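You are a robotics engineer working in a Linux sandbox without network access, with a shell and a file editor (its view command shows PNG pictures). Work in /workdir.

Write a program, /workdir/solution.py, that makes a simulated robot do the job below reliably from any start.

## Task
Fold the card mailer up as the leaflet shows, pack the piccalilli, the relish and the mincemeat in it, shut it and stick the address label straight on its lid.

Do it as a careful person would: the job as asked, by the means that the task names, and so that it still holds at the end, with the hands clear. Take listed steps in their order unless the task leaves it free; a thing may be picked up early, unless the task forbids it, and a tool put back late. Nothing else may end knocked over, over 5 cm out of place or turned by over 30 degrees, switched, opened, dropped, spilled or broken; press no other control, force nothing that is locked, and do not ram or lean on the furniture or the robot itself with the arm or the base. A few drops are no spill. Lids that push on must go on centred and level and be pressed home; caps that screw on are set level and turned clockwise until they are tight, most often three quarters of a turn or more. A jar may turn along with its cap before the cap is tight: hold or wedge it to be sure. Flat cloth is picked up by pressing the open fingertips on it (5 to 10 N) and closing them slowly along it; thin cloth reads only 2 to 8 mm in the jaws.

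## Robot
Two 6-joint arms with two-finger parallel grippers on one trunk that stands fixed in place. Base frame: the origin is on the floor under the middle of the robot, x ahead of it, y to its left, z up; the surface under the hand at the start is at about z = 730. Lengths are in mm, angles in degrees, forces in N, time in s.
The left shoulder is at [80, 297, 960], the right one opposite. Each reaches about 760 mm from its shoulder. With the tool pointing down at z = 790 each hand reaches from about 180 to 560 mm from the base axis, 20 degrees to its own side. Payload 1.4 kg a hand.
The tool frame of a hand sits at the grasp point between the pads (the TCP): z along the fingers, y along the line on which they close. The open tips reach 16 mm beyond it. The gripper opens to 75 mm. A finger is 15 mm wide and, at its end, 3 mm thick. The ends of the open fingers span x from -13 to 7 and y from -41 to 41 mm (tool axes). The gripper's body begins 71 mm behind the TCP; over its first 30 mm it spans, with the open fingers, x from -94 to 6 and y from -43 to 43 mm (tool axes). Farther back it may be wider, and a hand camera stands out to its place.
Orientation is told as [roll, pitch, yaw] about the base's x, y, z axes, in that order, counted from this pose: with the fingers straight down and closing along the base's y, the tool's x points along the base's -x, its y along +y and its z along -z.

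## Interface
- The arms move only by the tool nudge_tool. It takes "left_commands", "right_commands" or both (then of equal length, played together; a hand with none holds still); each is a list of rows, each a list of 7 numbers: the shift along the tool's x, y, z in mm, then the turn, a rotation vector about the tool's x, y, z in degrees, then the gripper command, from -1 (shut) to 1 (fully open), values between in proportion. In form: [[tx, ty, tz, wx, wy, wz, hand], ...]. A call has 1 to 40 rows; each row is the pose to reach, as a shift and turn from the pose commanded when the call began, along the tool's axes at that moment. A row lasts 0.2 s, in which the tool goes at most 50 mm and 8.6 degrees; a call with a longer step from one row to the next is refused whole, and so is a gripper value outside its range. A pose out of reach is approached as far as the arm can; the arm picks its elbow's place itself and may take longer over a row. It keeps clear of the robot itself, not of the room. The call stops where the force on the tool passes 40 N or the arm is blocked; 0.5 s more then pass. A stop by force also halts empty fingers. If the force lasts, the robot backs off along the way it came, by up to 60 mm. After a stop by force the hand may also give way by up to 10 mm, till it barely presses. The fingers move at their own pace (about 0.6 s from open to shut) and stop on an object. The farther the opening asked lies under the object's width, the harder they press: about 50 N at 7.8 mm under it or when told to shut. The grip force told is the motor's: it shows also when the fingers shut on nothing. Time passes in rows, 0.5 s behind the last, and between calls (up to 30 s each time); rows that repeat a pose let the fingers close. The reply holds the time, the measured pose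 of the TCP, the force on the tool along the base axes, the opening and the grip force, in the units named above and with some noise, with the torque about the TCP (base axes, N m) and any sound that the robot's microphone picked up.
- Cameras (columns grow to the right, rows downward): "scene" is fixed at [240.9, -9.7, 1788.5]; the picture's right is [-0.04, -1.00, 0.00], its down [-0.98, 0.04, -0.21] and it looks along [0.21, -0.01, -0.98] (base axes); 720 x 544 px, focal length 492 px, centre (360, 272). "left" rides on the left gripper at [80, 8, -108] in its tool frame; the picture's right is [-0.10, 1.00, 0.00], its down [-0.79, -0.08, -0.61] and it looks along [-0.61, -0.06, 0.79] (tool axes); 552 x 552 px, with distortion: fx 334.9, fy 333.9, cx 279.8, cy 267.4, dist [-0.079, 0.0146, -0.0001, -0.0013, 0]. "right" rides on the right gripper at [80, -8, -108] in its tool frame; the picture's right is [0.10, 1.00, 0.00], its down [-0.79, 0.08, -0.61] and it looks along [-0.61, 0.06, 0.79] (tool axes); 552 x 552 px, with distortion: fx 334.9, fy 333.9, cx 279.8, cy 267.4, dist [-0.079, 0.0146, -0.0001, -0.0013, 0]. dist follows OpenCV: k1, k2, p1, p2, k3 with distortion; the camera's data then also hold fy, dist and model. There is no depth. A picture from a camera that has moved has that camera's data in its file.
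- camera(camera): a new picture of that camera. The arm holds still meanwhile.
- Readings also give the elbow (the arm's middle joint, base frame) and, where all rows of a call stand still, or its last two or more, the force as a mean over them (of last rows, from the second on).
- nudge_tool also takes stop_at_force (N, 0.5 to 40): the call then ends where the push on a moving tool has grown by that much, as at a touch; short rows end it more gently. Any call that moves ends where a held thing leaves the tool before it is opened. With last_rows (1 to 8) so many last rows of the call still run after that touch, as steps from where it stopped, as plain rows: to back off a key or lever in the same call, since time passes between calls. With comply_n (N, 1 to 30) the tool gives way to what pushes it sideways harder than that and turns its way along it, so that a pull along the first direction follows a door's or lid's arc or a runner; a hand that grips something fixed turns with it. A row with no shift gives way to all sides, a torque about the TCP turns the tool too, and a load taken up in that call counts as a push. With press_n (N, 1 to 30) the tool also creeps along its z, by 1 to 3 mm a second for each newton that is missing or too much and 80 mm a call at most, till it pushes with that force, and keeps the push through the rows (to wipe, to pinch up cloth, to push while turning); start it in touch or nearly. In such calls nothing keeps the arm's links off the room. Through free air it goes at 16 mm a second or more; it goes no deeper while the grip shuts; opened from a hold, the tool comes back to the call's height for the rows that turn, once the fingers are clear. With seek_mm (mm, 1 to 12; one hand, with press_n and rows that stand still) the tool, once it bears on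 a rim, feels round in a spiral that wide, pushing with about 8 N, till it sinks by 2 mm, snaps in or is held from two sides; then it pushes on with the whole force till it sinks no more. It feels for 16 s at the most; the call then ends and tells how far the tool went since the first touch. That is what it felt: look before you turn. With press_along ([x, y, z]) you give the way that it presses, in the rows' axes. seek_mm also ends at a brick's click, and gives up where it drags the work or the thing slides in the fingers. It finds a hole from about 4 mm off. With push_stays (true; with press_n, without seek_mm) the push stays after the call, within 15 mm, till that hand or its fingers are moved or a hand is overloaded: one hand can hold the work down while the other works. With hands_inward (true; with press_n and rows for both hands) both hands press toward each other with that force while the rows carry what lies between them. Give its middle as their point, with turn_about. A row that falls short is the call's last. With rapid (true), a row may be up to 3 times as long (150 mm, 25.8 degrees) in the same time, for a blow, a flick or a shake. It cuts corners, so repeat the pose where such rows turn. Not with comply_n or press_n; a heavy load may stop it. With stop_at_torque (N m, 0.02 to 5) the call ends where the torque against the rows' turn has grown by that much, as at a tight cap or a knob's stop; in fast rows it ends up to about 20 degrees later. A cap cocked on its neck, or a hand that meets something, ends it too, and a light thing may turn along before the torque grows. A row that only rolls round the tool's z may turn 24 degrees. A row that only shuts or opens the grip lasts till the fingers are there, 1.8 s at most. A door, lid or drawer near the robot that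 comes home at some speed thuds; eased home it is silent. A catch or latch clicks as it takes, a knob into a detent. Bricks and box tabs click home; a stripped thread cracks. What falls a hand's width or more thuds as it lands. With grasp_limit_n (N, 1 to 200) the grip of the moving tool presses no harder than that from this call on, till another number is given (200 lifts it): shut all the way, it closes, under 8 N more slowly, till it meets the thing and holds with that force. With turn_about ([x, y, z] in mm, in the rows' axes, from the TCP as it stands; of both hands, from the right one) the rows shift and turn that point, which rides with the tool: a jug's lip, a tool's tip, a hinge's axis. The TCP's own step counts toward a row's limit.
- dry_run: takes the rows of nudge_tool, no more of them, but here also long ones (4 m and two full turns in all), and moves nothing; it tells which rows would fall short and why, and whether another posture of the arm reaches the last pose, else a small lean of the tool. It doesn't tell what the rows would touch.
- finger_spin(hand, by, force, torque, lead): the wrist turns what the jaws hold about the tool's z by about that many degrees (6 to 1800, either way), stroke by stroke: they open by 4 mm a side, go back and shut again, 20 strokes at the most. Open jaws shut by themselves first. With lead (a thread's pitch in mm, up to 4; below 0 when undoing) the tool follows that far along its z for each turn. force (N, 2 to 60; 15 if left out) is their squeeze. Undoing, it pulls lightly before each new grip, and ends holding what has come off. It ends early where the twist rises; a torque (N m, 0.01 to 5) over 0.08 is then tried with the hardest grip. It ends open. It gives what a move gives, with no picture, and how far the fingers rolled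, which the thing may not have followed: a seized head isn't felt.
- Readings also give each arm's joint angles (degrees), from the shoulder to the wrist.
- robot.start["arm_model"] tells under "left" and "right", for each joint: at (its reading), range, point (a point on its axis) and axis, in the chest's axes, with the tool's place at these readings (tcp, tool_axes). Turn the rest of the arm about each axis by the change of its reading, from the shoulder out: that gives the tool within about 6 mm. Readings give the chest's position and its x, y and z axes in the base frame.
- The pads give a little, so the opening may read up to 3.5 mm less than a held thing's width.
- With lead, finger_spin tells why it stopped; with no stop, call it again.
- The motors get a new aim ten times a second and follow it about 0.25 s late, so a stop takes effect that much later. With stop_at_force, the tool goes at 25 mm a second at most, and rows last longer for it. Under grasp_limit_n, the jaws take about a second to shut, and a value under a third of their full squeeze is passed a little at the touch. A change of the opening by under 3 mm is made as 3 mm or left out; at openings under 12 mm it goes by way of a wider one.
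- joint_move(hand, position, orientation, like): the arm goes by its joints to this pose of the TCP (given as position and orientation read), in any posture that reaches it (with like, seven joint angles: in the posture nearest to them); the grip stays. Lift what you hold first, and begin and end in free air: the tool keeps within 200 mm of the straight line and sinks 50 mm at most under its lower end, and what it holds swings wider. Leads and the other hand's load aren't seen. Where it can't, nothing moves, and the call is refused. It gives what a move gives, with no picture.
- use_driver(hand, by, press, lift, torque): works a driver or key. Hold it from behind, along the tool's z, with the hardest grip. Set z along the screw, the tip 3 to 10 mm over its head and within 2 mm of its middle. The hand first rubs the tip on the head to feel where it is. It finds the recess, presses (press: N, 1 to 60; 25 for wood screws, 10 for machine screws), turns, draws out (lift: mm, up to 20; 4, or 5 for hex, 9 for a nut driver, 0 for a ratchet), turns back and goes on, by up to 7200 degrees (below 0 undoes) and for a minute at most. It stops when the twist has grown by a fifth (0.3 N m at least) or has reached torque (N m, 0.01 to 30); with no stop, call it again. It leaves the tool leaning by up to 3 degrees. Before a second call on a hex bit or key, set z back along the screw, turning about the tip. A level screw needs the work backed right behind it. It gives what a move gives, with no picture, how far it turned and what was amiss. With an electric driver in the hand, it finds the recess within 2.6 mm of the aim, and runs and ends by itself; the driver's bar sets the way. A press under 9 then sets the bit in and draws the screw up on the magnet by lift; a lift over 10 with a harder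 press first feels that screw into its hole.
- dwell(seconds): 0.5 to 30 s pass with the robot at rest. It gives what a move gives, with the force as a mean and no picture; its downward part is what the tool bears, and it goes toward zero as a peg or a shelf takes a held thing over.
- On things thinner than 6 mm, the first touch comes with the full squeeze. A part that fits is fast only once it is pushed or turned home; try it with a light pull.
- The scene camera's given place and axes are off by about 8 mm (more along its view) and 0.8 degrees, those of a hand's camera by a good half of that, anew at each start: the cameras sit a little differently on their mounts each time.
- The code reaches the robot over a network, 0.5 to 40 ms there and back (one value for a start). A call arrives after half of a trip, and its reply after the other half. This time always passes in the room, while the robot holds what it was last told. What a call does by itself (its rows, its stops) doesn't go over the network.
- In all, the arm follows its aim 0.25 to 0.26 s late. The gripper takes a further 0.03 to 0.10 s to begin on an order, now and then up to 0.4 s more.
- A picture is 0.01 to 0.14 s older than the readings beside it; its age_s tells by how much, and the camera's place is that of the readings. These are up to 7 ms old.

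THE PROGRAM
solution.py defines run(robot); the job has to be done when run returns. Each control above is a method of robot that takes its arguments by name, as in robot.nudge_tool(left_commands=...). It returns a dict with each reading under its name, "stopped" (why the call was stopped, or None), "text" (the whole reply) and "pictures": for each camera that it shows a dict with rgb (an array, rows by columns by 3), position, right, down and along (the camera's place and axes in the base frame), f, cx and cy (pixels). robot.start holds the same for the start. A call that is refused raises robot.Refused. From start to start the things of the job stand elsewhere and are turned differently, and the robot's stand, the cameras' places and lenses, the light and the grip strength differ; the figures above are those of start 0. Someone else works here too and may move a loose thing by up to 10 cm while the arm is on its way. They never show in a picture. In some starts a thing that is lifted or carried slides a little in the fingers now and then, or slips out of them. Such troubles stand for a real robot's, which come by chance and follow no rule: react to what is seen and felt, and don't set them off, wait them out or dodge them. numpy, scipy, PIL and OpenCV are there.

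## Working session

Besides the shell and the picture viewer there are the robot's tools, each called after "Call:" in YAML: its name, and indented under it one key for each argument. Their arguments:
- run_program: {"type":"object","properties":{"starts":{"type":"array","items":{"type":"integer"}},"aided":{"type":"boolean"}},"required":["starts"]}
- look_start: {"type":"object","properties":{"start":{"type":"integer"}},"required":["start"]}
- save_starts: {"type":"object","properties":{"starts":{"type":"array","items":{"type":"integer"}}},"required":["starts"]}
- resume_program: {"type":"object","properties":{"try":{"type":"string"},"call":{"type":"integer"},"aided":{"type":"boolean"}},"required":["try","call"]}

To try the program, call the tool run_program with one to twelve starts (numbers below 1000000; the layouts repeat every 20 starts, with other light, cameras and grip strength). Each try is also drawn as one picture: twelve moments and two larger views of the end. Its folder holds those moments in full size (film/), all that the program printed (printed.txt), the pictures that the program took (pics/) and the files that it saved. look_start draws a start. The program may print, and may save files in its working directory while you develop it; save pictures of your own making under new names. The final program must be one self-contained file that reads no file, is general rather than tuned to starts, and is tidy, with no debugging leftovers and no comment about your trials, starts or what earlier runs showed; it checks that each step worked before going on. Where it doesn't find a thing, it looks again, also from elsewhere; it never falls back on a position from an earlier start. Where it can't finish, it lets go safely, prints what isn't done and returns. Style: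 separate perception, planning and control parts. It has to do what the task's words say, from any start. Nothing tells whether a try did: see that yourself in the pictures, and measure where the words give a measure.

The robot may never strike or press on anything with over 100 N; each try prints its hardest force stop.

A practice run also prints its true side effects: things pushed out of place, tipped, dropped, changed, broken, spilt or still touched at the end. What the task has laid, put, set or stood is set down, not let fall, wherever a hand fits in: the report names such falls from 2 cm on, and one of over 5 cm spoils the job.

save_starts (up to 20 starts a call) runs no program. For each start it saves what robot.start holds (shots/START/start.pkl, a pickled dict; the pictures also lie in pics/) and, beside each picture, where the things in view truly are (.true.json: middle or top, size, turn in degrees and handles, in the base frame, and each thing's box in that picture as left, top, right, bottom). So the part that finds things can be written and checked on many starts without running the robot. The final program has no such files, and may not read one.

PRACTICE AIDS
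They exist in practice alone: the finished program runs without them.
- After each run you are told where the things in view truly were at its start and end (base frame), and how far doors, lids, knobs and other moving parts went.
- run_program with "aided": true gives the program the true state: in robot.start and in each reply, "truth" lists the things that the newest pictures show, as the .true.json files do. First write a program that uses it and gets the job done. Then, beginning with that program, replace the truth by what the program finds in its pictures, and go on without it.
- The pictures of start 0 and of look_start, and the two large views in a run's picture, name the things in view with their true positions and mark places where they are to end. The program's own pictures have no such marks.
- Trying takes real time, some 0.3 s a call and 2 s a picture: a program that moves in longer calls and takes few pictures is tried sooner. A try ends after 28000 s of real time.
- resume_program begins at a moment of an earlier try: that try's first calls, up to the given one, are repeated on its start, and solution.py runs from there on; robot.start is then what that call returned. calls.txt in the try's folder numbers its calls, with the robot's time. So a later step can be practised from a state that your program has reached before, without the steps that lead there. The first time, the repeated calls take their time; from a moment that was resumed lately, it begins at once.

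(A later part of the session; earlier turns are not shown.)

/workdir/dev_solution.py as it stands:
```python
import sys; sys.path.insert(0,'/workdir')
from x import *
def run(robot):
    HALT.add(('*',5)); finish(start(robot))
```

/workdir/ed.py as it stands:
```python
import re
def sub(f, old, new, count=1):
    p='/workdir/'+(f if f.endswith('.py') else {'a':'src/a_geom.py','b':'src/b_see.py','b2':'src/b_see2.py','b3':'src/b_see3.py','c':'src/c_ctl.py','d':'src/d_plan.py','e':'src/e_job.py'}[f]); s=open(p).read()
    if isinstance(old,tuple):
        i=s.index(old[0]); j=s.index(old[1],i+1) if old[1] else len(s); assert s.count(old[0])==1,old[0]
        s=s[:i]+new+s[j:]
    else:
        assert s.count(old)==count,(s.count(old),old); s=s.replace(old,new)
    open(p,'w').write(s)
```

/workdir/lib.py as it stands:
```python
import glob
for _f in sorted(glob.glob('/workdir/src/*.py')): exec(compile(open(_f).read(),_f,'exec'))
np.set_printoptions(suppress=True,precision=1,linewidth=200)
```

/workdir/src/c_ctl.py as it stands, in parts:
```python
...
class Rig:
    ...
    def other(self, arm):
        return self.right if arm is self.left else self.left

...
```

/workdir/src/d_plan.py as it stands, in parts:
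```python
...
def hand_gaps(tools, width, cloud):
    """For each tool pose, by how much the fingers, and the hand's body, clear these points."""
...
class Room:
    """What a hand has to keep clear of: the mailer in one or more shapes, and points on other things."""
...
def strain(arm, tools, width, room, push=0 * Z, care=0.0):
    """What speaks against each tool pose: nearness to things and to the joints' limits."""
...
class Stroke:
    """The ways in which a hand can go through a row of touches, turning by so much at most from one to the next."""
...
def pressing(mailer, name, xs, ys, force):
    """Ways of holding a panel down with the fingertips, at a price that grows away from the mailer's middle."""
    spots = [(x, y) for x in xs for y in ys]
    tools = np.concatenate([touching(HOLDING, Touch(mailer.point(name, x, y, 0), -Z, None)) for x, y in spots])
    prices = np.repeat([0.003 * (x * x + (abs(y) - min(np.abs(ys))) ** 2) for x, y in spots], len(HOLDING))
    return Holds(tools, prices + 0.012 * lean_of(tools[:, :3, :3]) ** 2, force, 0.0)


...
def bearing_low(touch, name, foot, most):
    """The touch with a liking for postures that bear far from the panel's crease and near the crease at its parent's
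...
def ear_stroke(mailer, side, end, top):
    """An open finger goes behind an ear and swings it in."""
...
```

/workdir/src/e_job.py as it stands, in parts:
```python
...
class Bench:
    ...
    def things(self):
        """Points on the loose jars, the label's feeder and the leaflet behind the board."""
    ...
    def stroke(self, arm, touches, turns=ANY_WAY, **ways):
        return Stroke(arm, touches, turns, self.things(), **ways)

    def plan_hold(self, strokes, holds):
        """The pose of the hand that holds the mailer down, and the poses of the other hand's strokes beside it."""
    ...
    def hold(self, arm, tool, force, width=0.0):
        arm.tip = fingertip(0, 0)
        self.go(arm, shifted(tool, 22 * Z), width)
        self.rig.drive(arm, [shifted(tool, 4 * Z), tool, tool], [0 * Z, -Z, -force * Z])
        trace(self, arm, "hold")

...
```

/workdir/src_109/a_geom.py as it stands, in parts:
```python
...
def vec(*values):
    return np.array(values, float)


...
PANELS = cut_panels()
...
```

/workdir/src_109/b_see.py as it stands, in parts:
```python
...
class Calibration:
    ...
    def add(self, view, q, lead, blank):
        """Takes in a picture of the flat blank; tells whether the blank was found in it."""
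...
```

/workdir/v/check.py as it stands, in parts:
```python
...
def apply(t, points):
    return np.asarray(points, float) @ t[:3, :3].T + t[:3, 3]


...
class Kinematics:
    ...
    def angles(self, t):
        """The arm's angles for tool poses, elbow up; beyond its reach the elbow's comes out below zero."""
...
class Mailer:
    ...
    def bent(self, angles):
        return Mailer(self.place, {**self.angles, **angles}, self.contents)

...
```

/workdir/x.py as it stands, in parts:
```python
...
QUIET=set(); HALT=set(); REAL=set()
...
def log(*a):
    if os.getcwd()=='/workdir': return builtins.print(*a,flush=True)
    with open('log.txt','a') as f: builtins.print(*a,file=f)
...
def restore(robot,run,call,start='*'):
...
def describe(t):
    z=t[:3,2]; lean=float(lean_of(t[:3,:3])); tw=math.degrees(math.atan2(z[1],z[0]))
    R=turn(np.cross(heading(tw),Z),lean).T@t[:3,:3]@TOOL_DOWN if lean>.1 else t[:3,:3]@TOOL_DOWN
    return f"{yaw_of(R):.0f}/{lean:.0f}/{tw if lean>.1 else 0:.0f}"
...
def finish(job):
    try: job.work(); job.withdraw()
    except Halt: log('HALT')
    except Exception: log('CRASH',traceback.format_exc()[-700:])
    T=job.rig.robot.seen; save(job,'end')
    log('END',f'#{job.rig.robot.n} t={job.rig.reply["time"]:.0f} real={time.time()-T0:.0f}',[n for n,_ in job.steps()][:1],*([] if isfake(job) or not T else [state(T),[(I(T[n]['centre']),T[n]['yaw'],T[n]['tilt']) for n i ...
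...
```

View /workdir/v/m.png

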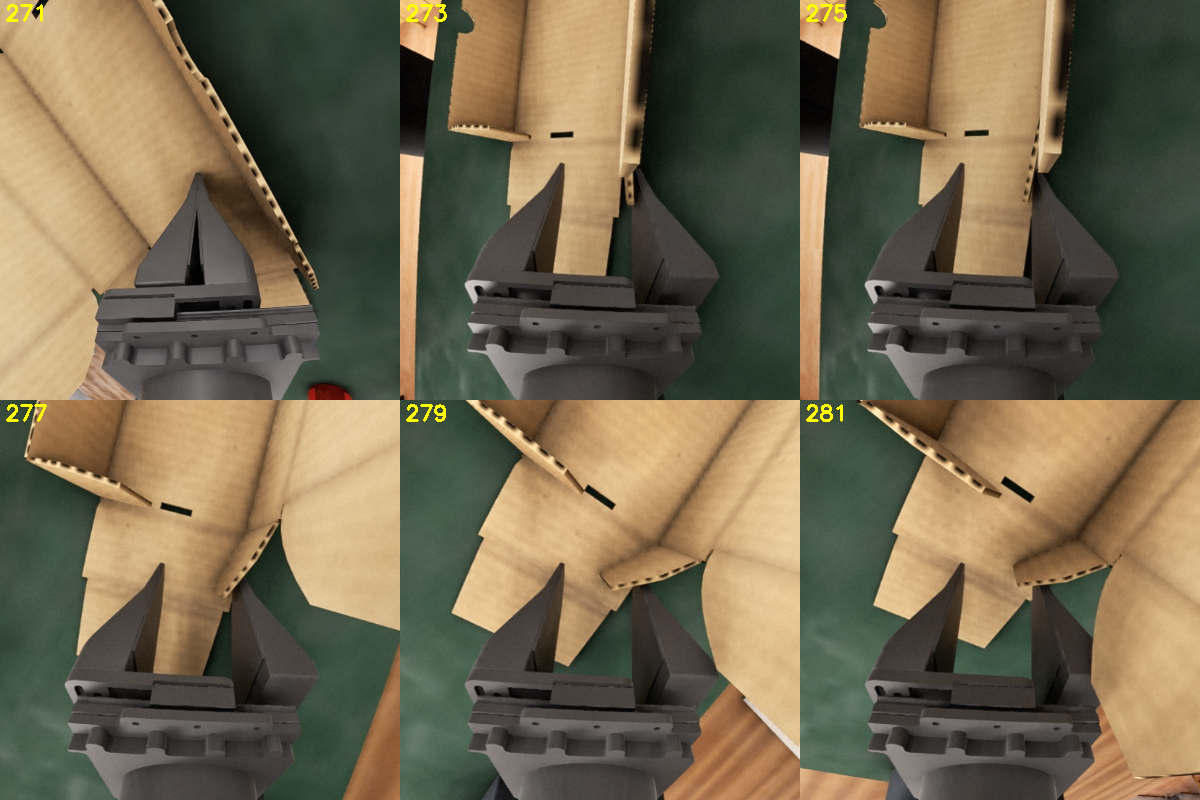

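```bash
cd /workdir && cat > t.py <<'EOF'
from x import *
import sys
for run,s in [(109,336),(109,321),(109,324),(109,329),(109,333)]:
    txt=open(f'runs/{run}_start{s}/log.txt').read()
    for side,n in re.findall(r'STEP fold the (\w+) ears #(\d+)',txt):
        self=job=restore(None,run,int(n),s); arm=job.rig.arms[side]; holder=job.rig.other(arm); mailer=job.mailer
        touches=ear_stroke(mailer,side,'back',155)
        holds = pressing(mailer, "base", (-20, 0, 20), holder.side * vec(0, 25, 50), 16)
        up=mailer.bent({'back wall':95})
        ph=np.vstack([apply(up.frames[n],PANELS[n].cloud) for n in ('lid',side+' lid wing','tuck flap')])
        QUIET.add('plan')
        for extra_ in (ph[:0],ph):
            try:
                hold,(tools,)=self.plan_hold([Stroke(arm,touches,ANY_WAY,np.vstack([self.things(),extra_]))],holds)
                print(s,side,round(mailer.angles['back wall']),' '.join(f"{describe(T)}({hand_gaps(T[None],44.,ph)[0][0]:.0f},{hand_gaps(T[None],44.,ph)[1][0]:.0f})" for T in tools))
            except Trouble as e: print(s,side,e)
EOF
OMP_NUM_THREADS=1 python t.py
```

```text
   plan l 20
336 right 69 -100/45/120(13,39) -100/45/120(16,40) -100/45/120(20,42) -80/32/120(20,11) -80/22/100(-0,12) -80/22/100(-11,3) -80/22/100(-20,0) -80/22/100(-15,0) -80/22/100(-6,0)
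   plan l 72
336 right 69 -100/45/120(13,39) -80/45/140(23,49) -60/32/120(28,21) -60/32/100(18,30) -60/32/80(3,21) -60/32/60(5,23) -60/32/40(4,22) -80/32/40(4,21) -80/32/20(-2,15)
   plan l 20
336 right 81 -20/22/60(7,23) -20/22/60(-2,14) -20/32/40(-16,2) -0/45/20(-19,0) 20/45/20(-13,0)
   plan l 44
336 right 81 -60/22/120(21,22) -60/22/120(13,21) -60/32/100(6,28) -60/45/100(2,30) -80/45/80(-1,17)
   plan r 25
336 left 69 80/32/-120(17,25) 100/45/-120(15,39) 100/45/-120(19,42) 80/32/-120(20,12) 80/32/-120(10,5) 80/45/-120(12,26) 80/32/-120(-8,0) 80/22/-120(-9,0) 80/22/-100(-6,0)
   plan r 88
336 left 69 80/32/-120(17,25) 100/45/-120(15,39) 100/45/-120(19,42) 80/32/-100(19,16) 80/32/-80(10,26) 80/32/-60(4,21) 80/45/-100(3,21) 80/45/-100(-6,7) 60/45/-100(-7,6)
   plan l 20
321 right 70 -100/45/120(14,40) -100/45/120(14,39) -100/45/120(19,42) -80/32/100(20,17) -80/22/80(-1,14) -80/22/80(-12,2) -80/22/100(-17,0) -80/22/80(-19,0) -80/32/80(-14,0)
   plan l 74
321 right 70 -100/45/120(14,40) -100/45/120(14,39) -100/45/120(19,42) -80/32/100(20,17) -80/32/80(10,27) -80/45/100(14,28) -80/45/100(3,20) -80/45/100(-6,8) -60/45/100(-6,7)
   plan r 28
321 left 74 -0/22/-140(39,28) 20/22/-160(32,18) 20/22/-140(23,21) 40/22/-80(1,16) 40/22/-80(-10,4) 60/22/-100(-12,3) 60/22/-100(-17,0) 80/32/-80(-18,0) 80/32/-80(-13,0)
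   plan r 89
321 left 74 -0/22/-140(39,28) -0/22/-140(30,29) 20/22/-140(23,21) 40/22/-80(1,16) 60/32/-80(5,22) 60/32/-100(-1,15) 60/45/-100(-1,18) 80/45/-100(-6,8) 60/45/-100(-6,8)
   plan r 11
321 left 69 60/12/-80(-18,0) 60/12/-80(-20,0) 60/12/-80(-19,0) 60/22/-80(-18,0) 60/32/-80(-14,0)
   plan r 94
321 left 69 60/32/-100(5,22) 80/32/-60(1,18) 80/45/-80(0,18) 80/45/-100(-6,8) 60/45/-100(-6,7)
   plan l 20
324 right 70 -100/45/120(13,39) -100/45/120(15,40) -100/45/120(20,43) -80/32/120(21,13) -80/22/80(-1,13) -80/22/80(-12,2) -80/22/100(-19,0) -80/22/100(-14,0) -80/22/100(-5,0)
   plan l 66
324 right 70 -100/45/120(13,39) -100/45/120(15,40) -100/45/120(20,43) -80/32/100(19,17) -80/32/80(10,26) -80/32/60(3,21) -80/32/60(-0,17) -80/32/40(2,19) -80/32/20(-4,13)
   plan r 27
324 left 71 20/22/-140(41,19) 20/22/-160(32,17) 20/22/-140(23,21) 40/22/-80(-0,14) 40/22/-80(-12,4) 40/22/-80(-17,0) 60/22/-100(-18,0) 80/22/-80(-20,0) 80/32/-80(-15,0)
   plan r 71
324 left 71 20/22/-140(41,19) 20/22/-140(31,17) 40/22/-140(23,16) 60/32/-80(14,30) 60/32/-80(4,21) 80/32/-60(2,20) 80/32/-40(11,27) 80/32/-40(2,19) 80/32/-20(-4,14)
   plan l 23
329 right 73 -100/45/120(11,36) -100/45/120(13,37) -100/45/120(19,42) -80/32/120(23,13) -80/32/100(14,14) -80/22/100(-9,6) -80/22/100(-20,0) -80/32/100(-14,0) -80/32/100(-5,0)
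   plan l 79
329 right 73 -100/45/120(11,36) -100/45/120(13,37) -100/45/120(19,42) -80/32/100(20,17) -80/32/80(12,28) -80/32/80(1,17) -80/45/100(4,22) -80/45/100(-6,8) -60/45/100(-6,6)
   plan r 23
329 left 76 100/45/-120(11,35) 100/45/-140(8,36) 100/45/-120(19,42) 80/32/-120(23,13) 80/32/-100(14,13) 80/22/-100(-9,6) 80/22/-100(-20,0) 80/32/-100(-14,0) 80/32/-100(-5,0)
   plan r 71
329 left 76 100/45/-120(11,35) 100/45/-140(8,36) 100/45/-120(19,42) 80/32/-100(20,17) 80/32/-80(12,28) 80/32/-60(5,22) 80/32/-60(2,19) 80/32/-40(5,21) 80/32/-20(-2,15)
   plan l 21
333 right 70 -100/45/120(13,38) -100/45/120(15,39) -100/45/120(19,42) -80/32/120(21,12) -80/32/100(12,14) -80/22/100(-10,4) -80/22/100(-20,0) -80/32/100(-13,0) -80/32/80(-16,0)
   plan l 64
333 right 70 -100/45/120(13,38) -100/45/120(15,39) -100/45/120(19,42) -80/32/100(19,16) -60/32/80(4,21) -60/32/60(5,22) -60/32/40(3,21) -80/32/40(3,20) -80/32/20(-3,14)
   plan r 21
333 left 72 100/45/-120(12,37) 100/45/-120(14,38) 100/45/-120(19,42) 80/32/-120(21,12) 80/32/-100(12,13) 80/22/-100(-10,4) 80/22/-100(-20,0) 80/32/-100(-14,0) 80/32/-100(-5,0)
   plan r 83
333 left 72 100/45/-120(12,37) 100/45/-120(14,38) 100/45/-120(19,42) 80/32/-100(19,16) 80/32/-80(10,26) 80/45/-100(14,28) 80/45/-100(3,21) 80/45/-100(-6,7) 60/45/-100(-7,6)
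```

```bash
cd /workdir && cat > t2.py <<'EOF'
from ed import sub
sub('d','''Touch = namedtuple("Touch", "point into mailer push width finger depth liking", defaults=(0 * Z, 0.0, 0, 0.0, None))''',
'''Touch = namedtuple("Touch", "point into mailer push width finger depth liking other_shapes",
                   defaults=(0 * Z, 0.0, 0, 0.0, None, ()))''')
sub('d','''            room = Room([touch.mailer], things)
            cost = cost + strain(arm, tools, touch.width, room, touch.push)''','''            room = Room([touch.mailer, *touch.other_shapes], things)
            cost = cost + strain(arm, tools, touch.width, room, touch.push)''')
sub('d','''    """An open finger goes behind an ear and swings it in."""''','''    """An open finger goes behind an ear and swings it in. The back wall, and the lid with it, may rise meanwhile."""''')
sub('d','''        touches.append(bearing_low(touch, name, 51.5, 1.15))
''','''        risen = [mailer.bent({name: 180, "back wall": 96})] if end == "back" and 20 < angle < 120 and rest < 50 else []
        touches.append(bearing_low(touch._replace(other_shapes=risen), name, 51.5, 1.15))
''')
EOF
python t2.py; cat > t.py <<'EOF'
from x import *
import sys
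for run,s in [(109,336),(109,321),(109,324),(109,329),(109,333),(109,316),(109,340)]:
    txt=open(f'runs/{run}_start{s}/log.txt').read()
    for side,n in re.findall(r'STEP fold the (\w+) ears #(\d+)',txt):
        self=job=restore(None,run,int(n),s); arm=job.rig.arms[side]; holder=job.rig.other(arm); mailer=job.mailer
        touches=ear_stroke(mailer,side,'back',155)
        holds = pressing(mailer, "base", (-20, 0, 20), holder.side * vec(0, 25, 50), 16)
        up=mailer.bent({'back wall':95})
        ph=np.vstack([apply(up.frames[n],PANELS[n].cloud) for n in ('lid',side+' lid wing','tuck flap')])
        QUIET.add('plan')
        try:
            hold,(tools,)=self.plan_hold([self.stroke(arm,touches)],holds)
            print(s,side,round(mailer.angles['back wall']),' '.join(f"{describe(T)}({hand_gaps(T[None],44.,ph)[0][0]:.0f},{hand_gaps(T[None],44.,ph)[1][0]:.0f})" for T in tools[-6:]), 'holder',hand_gaps(hold[None],0.,ph)[1].round())
        except Trouble as e: print(s,side,e)
EOF
OMP_NUM_THREADS=1 python t.py | paste - -
```

```text
   plan l 25	336 right 69 -80/32/100(19,16) -80/32/80(9,26) -80/45/100(13,28) -80/45/100(3,20) -80/45/100(-6,8) -80/45/100(-4,0) holder [0.]
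   plan l 20	336 right 81 -20/22/60(7,23) -20/22/60(-2,14) -20/32/40(-16,2) -0/45/20(-19,0) 20/45/20(-13,0) holder [6.]
   plan r 29	336 left 69 100/45/-120(21,40) 100/45/-120(21,34) 100/45/-100(16,27) 100/45/-100(6,17) 80/22/-120(-9,0) 80/22/-100(-6,0) holder [0.]
   plan l 24	321 right 70 -80/32/100(20,17) -80/32/80(10,27) -80/45/100(14,28) -80/45/100(3,20) -80/32/100(-12,0) -80/32/80(-14,0) holder [0.]
   plan r 37	321 left 74 60/22/-80(5,19) 60/32/-80(5,22) 60/32/-100(-1,15) 80/45/-80(1,19) 80/32/-80(-18,0) 80/32/-80(-13,0) holder [0.]
   plan r 11	321 left 69 60/12/-80(-18,0) 60/12/-80(-20,0) 60/12/-80(-19,0) 60/22/-80(-18,0) 60/32/-80(-14,0) holder [0.]
   plan l 25	324 right 70 -80/32/100(19,17) -80/32/80(10,26) -80/45/100(14,28) -80/45/100(3,21) -80/45/100(-6,7) -80/45/100(-3,1) holder [0.]
   plan r 37	324 left 71 60/32/-80(14,30) 60/32/-80(4,21) 80/32/-60(2,20) 60/32/-40(2,20) 60/32/-80(-21,0) 60/32/-80(-15,0) holder [19.]
   plan l 27	329 right 73 -80/32/100(20,17) -80/32/80(12,28) -80/32/80(1,17) -80/45/100(4,22) -80/32/100(-14,0) -80/32/100(-5,0) holder [1.]
   plan r 27	329 left 76 80/32/-100(20,17) 80/32/-80(12,28) 80/32/-80(1,17) 80/45/-100(4,22) 80/32/-100(-14,0) 80/32/-100(-5,0) holder [0.]
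   plan l 25	333 right 70 -80/32/100(19,16) -80/32/80(10,26) -80/45/100(14,28) -80/45/100(3,21) -80/32/100(-13,0) -80/32/80(-16,0) holder [1.]
   plan r 25	333 left 72 80/32/-100(19,16) 80/32/-80(10,26) 80/45/-100(14,28) 80/45/-100(3,21) 80/32/-100(-14,0) 80/32/-100(-5,0) holder [0.]
   plan l 25	316 right 69 -80/32/100(19,16) -80/32/80(10,26) -80/45/100(14,28) -80/45/100(3,21) -80/45/100(-6,7) -80/45/100(-3,1) holder [0.]
   plan r 24	316 left 71 80/32/-100(19,16) 80/32/-80(10,27) 80/45/-100(14,28) 80/45/-100(3,21) 80/32/-100(-13,0) 80/32/-100(-5,0) holder [0.]
   plan l 31	340 right 72 -40/32/100(18,36) -40/32/100(6,24) -60/32/100(-1,15) -80/45/100(4,22) -80/32/100(-12,0) -80/32/80(-13,0) holder [0.]
   plan r 27	340 left 72 80/32/-100(21,19) 60/32/-100(12,29) 60/32/-100(-0,16) 80/45/-100(4,22) 80/32/-100(-12,0) 80/32/-80(-13,0) holder [3.]
```

```bash
cd /workdir && cat lib.py; cat > solution.py <<'EOF'
import sys; sys.path.insert(0,'/workdir')
from x import *
def run(robot):
    job=restore(robot,109,217,336)
    HALT.add('fold the right wall'); finish(job)
EOF
```

```text
import glob
for _f in sorted(glob.glob('/workdir/src/*.py')): exec(compile(open(_f).read(),_f,'exec'))
np.set_printoptions(suppress=True,precision=1,linewidth=200)
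```

Call:
resume_program:
  try: "109_start336"
  call: 217
  aided: true

```text
start 336: the program ran to its end; ended at 666 s after 60 calls; force stops 0; side effects: none; picture: runs/111_start336/film.png
truly, at the start (base frame, mm): card mailer middle [285.0, -53.0, 740.0], turned -90.0 degrees; piccalilli middle [245.0, 297.0, 758.0], turned 142.0 degrees; card mailer inside top [289.0, -53.0, 742.0], turned -90.0 degrees; relish middle [209.0, 186.0, 758.0], turned 102.0 degrees; mincemeat middle [515.0, 282.0, 758.0], turned 1.0 degrees; address label middle [399.0, -389.0, 814.0], turned -90.0 degrees; card mailer left inner wall middle [287.0, 123.0, 740.0], turned to -0.0 degrees (shut 90.0, open 0.0); card mailer right outer wall middle [285.0, -171.0, 740.0], turned to 0.0 degrees (shut 90.0, open 0.0); card mailer right back ear middle [361.0, -164.0, 740.0], turned to 0.0 degrees (shut 90.0, open 0.0); card mailer right wall top middle [284.0, -201.0, 740.0], turned to -0.0 degrees (shut 90.0, open 0.0); card mailer left wall top middle [286.0, 94.0, 740.0], turned to -0.0 degrees (shut 90.0, open 0.0); card mailer back wall middle [364.0, -54.0, 740.0], turned to -0.0 degrees (shut 90.0, open 0.0); parcel project board middle [352.0, -54.0, 734.0], turned -90.0 degrees; card mailer right inner wall middle [284.0, -230.0, 740.0], turned to -0.0 degrees (shut 90.0, open 0.0); card mailer right front ear middle [208.0, -163.0, 740.0], turned to -0.0 degrees (shut 90.0, open 0.0); card mailer left outer wall middle [286.0, 64.0, 740.0], turned to 0.0 degrees (shut 90.0, open 0.0)
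truly, at the end (base frame, mm): card mailer middle [352.0, 0.0, 740.0], turned -89.0 degrees; piccalilli middle [245.0, 297.0, 758.0], turned 142.0 degrees; card mailer inside top [356.0, 0.0, 742.0], turned -89.0 degrees; relish middle [343.0, 324.0, 758.0], turned 162.0 degrees; mincemeat middle [515.0, 282.0, 758.0], turned 1.0 degrees; address label middle [399.0, -389.0, 814.0], turned -90.0 degrees; card mailer right lid wing middle [408.0, -97.0, 844.0], turned to 0.0 degrees (shut 90.0, open 0.0); card mailer left lid wing middle [403.0, 100.0, 844.0], turned to 0.0 degrees (shut 90.0, open 0.0); card mailer tuck flap middle [406.0, 2.0, 916.0], turned to 1.0 degrees (shut 90.0, open 0.0); card mailer lid middle [406.0, 1.0, 843.0], turned to 1.4 degrees (shut 90.0, open 0.0); card mailer right front ear middle [313.0, -88.0, 772.0], turned to 90.3 degrees (shut 90.0, open 0.0); card mailer left front ear middle [308.0, 92.0, 772.0], turned to 75.3 degrees (shut 90.0, open 0.0); card mailer right back ear middle [384.0, -86.0, 766.0], turned to 90.1 degrees (shut 90.0, open 0.0); card mailer left back ear middle [380.0, 87.0, 766.0], turned to 93.6 degrees (shut 90.0, open 0.0); card mailer right wall top middle [355.0, -147.0, 741.0], turned to 0.3 degrees (shut 90.0, open 0.0); card mailer right inner wall middle [356.0, -176.0, 741.0], turned to -0.0 degrees (shut 90.0, open 0.0)
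truly, parts that move: card mailer left inner wall turns from 90 (shut) to 0 (open) degrees: -0 at the start, -0 to 0.4 on the way, 0.3 at the end; card mailer right outer wall turns from 90 (shut) to 0 (open) degrees: 0 at the start, 0 to 0.1 on the way, 0.1 at the end; card mailer right back ear turns from 90 (shut) to 0 (open) degrees: 0 at the start, -14.8 to 156.2 on the way, 90.1 at the end; card mailer right wall top turns from 90 (shut) to 0 (open) degrees: -0 at the start, -0 to 0.3 on the way, 0.3 at the end; card mailer left wall top turns from 90 (shut) to 0 (open) degrees: -0 at the start, -0.2 to -0 on the way, 0 at the end; card mailer back wall turns from 90 (shut) to 0 (open) degrees: -0 at the start, -0 to 92.7 on the way, 88.2 at the end; card mailer right inner wall turns from 90 (shut) to 0 (open) degrees: -0 at the start, -0 to -0 on the way, -0 at the end; card mailer right front ear turns from 90 (shut) to 0 (open) degrees: -0 at the start, -1.2 to 158.1 on the way, 90.3 at the end
```

```bash
cd /workdir && cut -c1-130 runs/111_start336/log.txt; cp dev_solution.py solution.py
```

```text
STEP fold the right ears #217 t=503 real=0 cpu=1
   plan l 43 |-120/20/-90 |-60/12/40 -60/22/60 |-100/45/120 -60/32/80
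  hold t=514 l -21,30,4 m -1,5,1 F 0,-1,-18 w0 M355,-1,740 y-91 t0 bw=69 fw=76 lbe=-15
   s t=525 r -29,-81,23 m 2,-3,0 F 0,3,-2 w44 fw=74 rbe=-15 rfe=115
   s t=526 r -43,-66,20 m -4,0,-1 F -1,2,-2 w44 fw=71 rfe=157
  set t=531 r -43,-66,20 m -4,0,-2 F -1,1,-1 w44 rfe=158
  off t=532 r -33,-106,68 m 3,1,-1 F -1,-1,1 w44 rfe=91
   s t=545 r 42,-72,25 m 7,-1,3 F 0,1,0 w44 bw=68 rbe=136
   s t=546 r 43,-66,19 m 0,-4,0 F 1,3,-2 w44 rbe=155
  set t=551 r 42,-64,18 m -1,-1,-1 F 2,4,-3 w44 rbe=156
  off t=553 r 11,-97,72 m 3,6,6 F -1,-1,0 w44 rbe=90
 SEE #240 M355,-1,740 y-91 t0 bw=68 fw=71 lbe=-15 rbe=90 rfe=91 | err 0,0,0 
STEP fold the left ears #240 t=563 real=88 cpu=10
   plan r 42 |120/20/90 |60/22/0 60/22/-60 |100/45/-120 80/32/-80
  hold t=576 r -23,-50,1 m -3,0,-1 F 0,0,-15 w0 rfe=90
   s t=588 l -32,80,23 m -1,2,0 F -1,-1,1 w44 fw=74 lfe=121
   s t=589 l -39,67,20 m 0,2,-1 F -1,-1,0 w44 lfe=155
  set t=593 l -40,66,20 m -1,0,-2 F -2,0,1 w44 fw=73 lfe=158
  off t=595 l -36,106,69 m 1,-1,0 F -1,1,1 w44 lfe=91
   s t=607 l 41,74,27 m 7,2,5 F 0,-1,0 w44 bw=72 lbe=137
   s t=608 l 46,62,17 m 1,0,-1 F 0,-1,-1 w44 fw=72 lbe=162 lfe=96
  set t=612 l 46,62,17 m 1,0,-2 F 0,-1,-1 w44 
  off t=614 l 18,109,69 m 4,0,4 F -1,1,1 w44 M353,0,740 y-89 fw=67 lbe=94 lfe=75
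 SEE #263 M353,0,740 y-89 t0 bw=72 fw=67 lbe=94 lfe=75 rbe=90 rfe=90 | err 0,0,0 
STEP right the back wall #263 t=624 real=173 cpu=18
   plan l 21 |-120/20/-60 |-20/32/120 -20/22/120
  hold t=633 l -24,49,3 m -3,4,1 F 1,-1,-15 w0 
   s t=643 r 65,-55,73 m -4,0,-8 F 0,0,1 w0 bw=85
   s t=644 r 53,-58,85 m 4,-3,2 F -1,0,0 w0 bw=93 lid=4
  set t=650 r 53,-55,82 m 4,0,0 F -2,0,0 w0 
 SEE #277 M352,0,740 y-89 t0 bw=88 fw=66 lbe=94 lfe=75 rbe=90 rfe=90 | err -1,0,0 
STEP fold the right wall #277 t=666 real=227 cpu=22
HALT
END #277 t=666 real=227 ['fold the left wall'] M352,0,740 y-89 t0 bw=88 fw=67 lbe=94 lfe=75 rbe=90 rfe=90 [('245,297,758', 142.0, 
```

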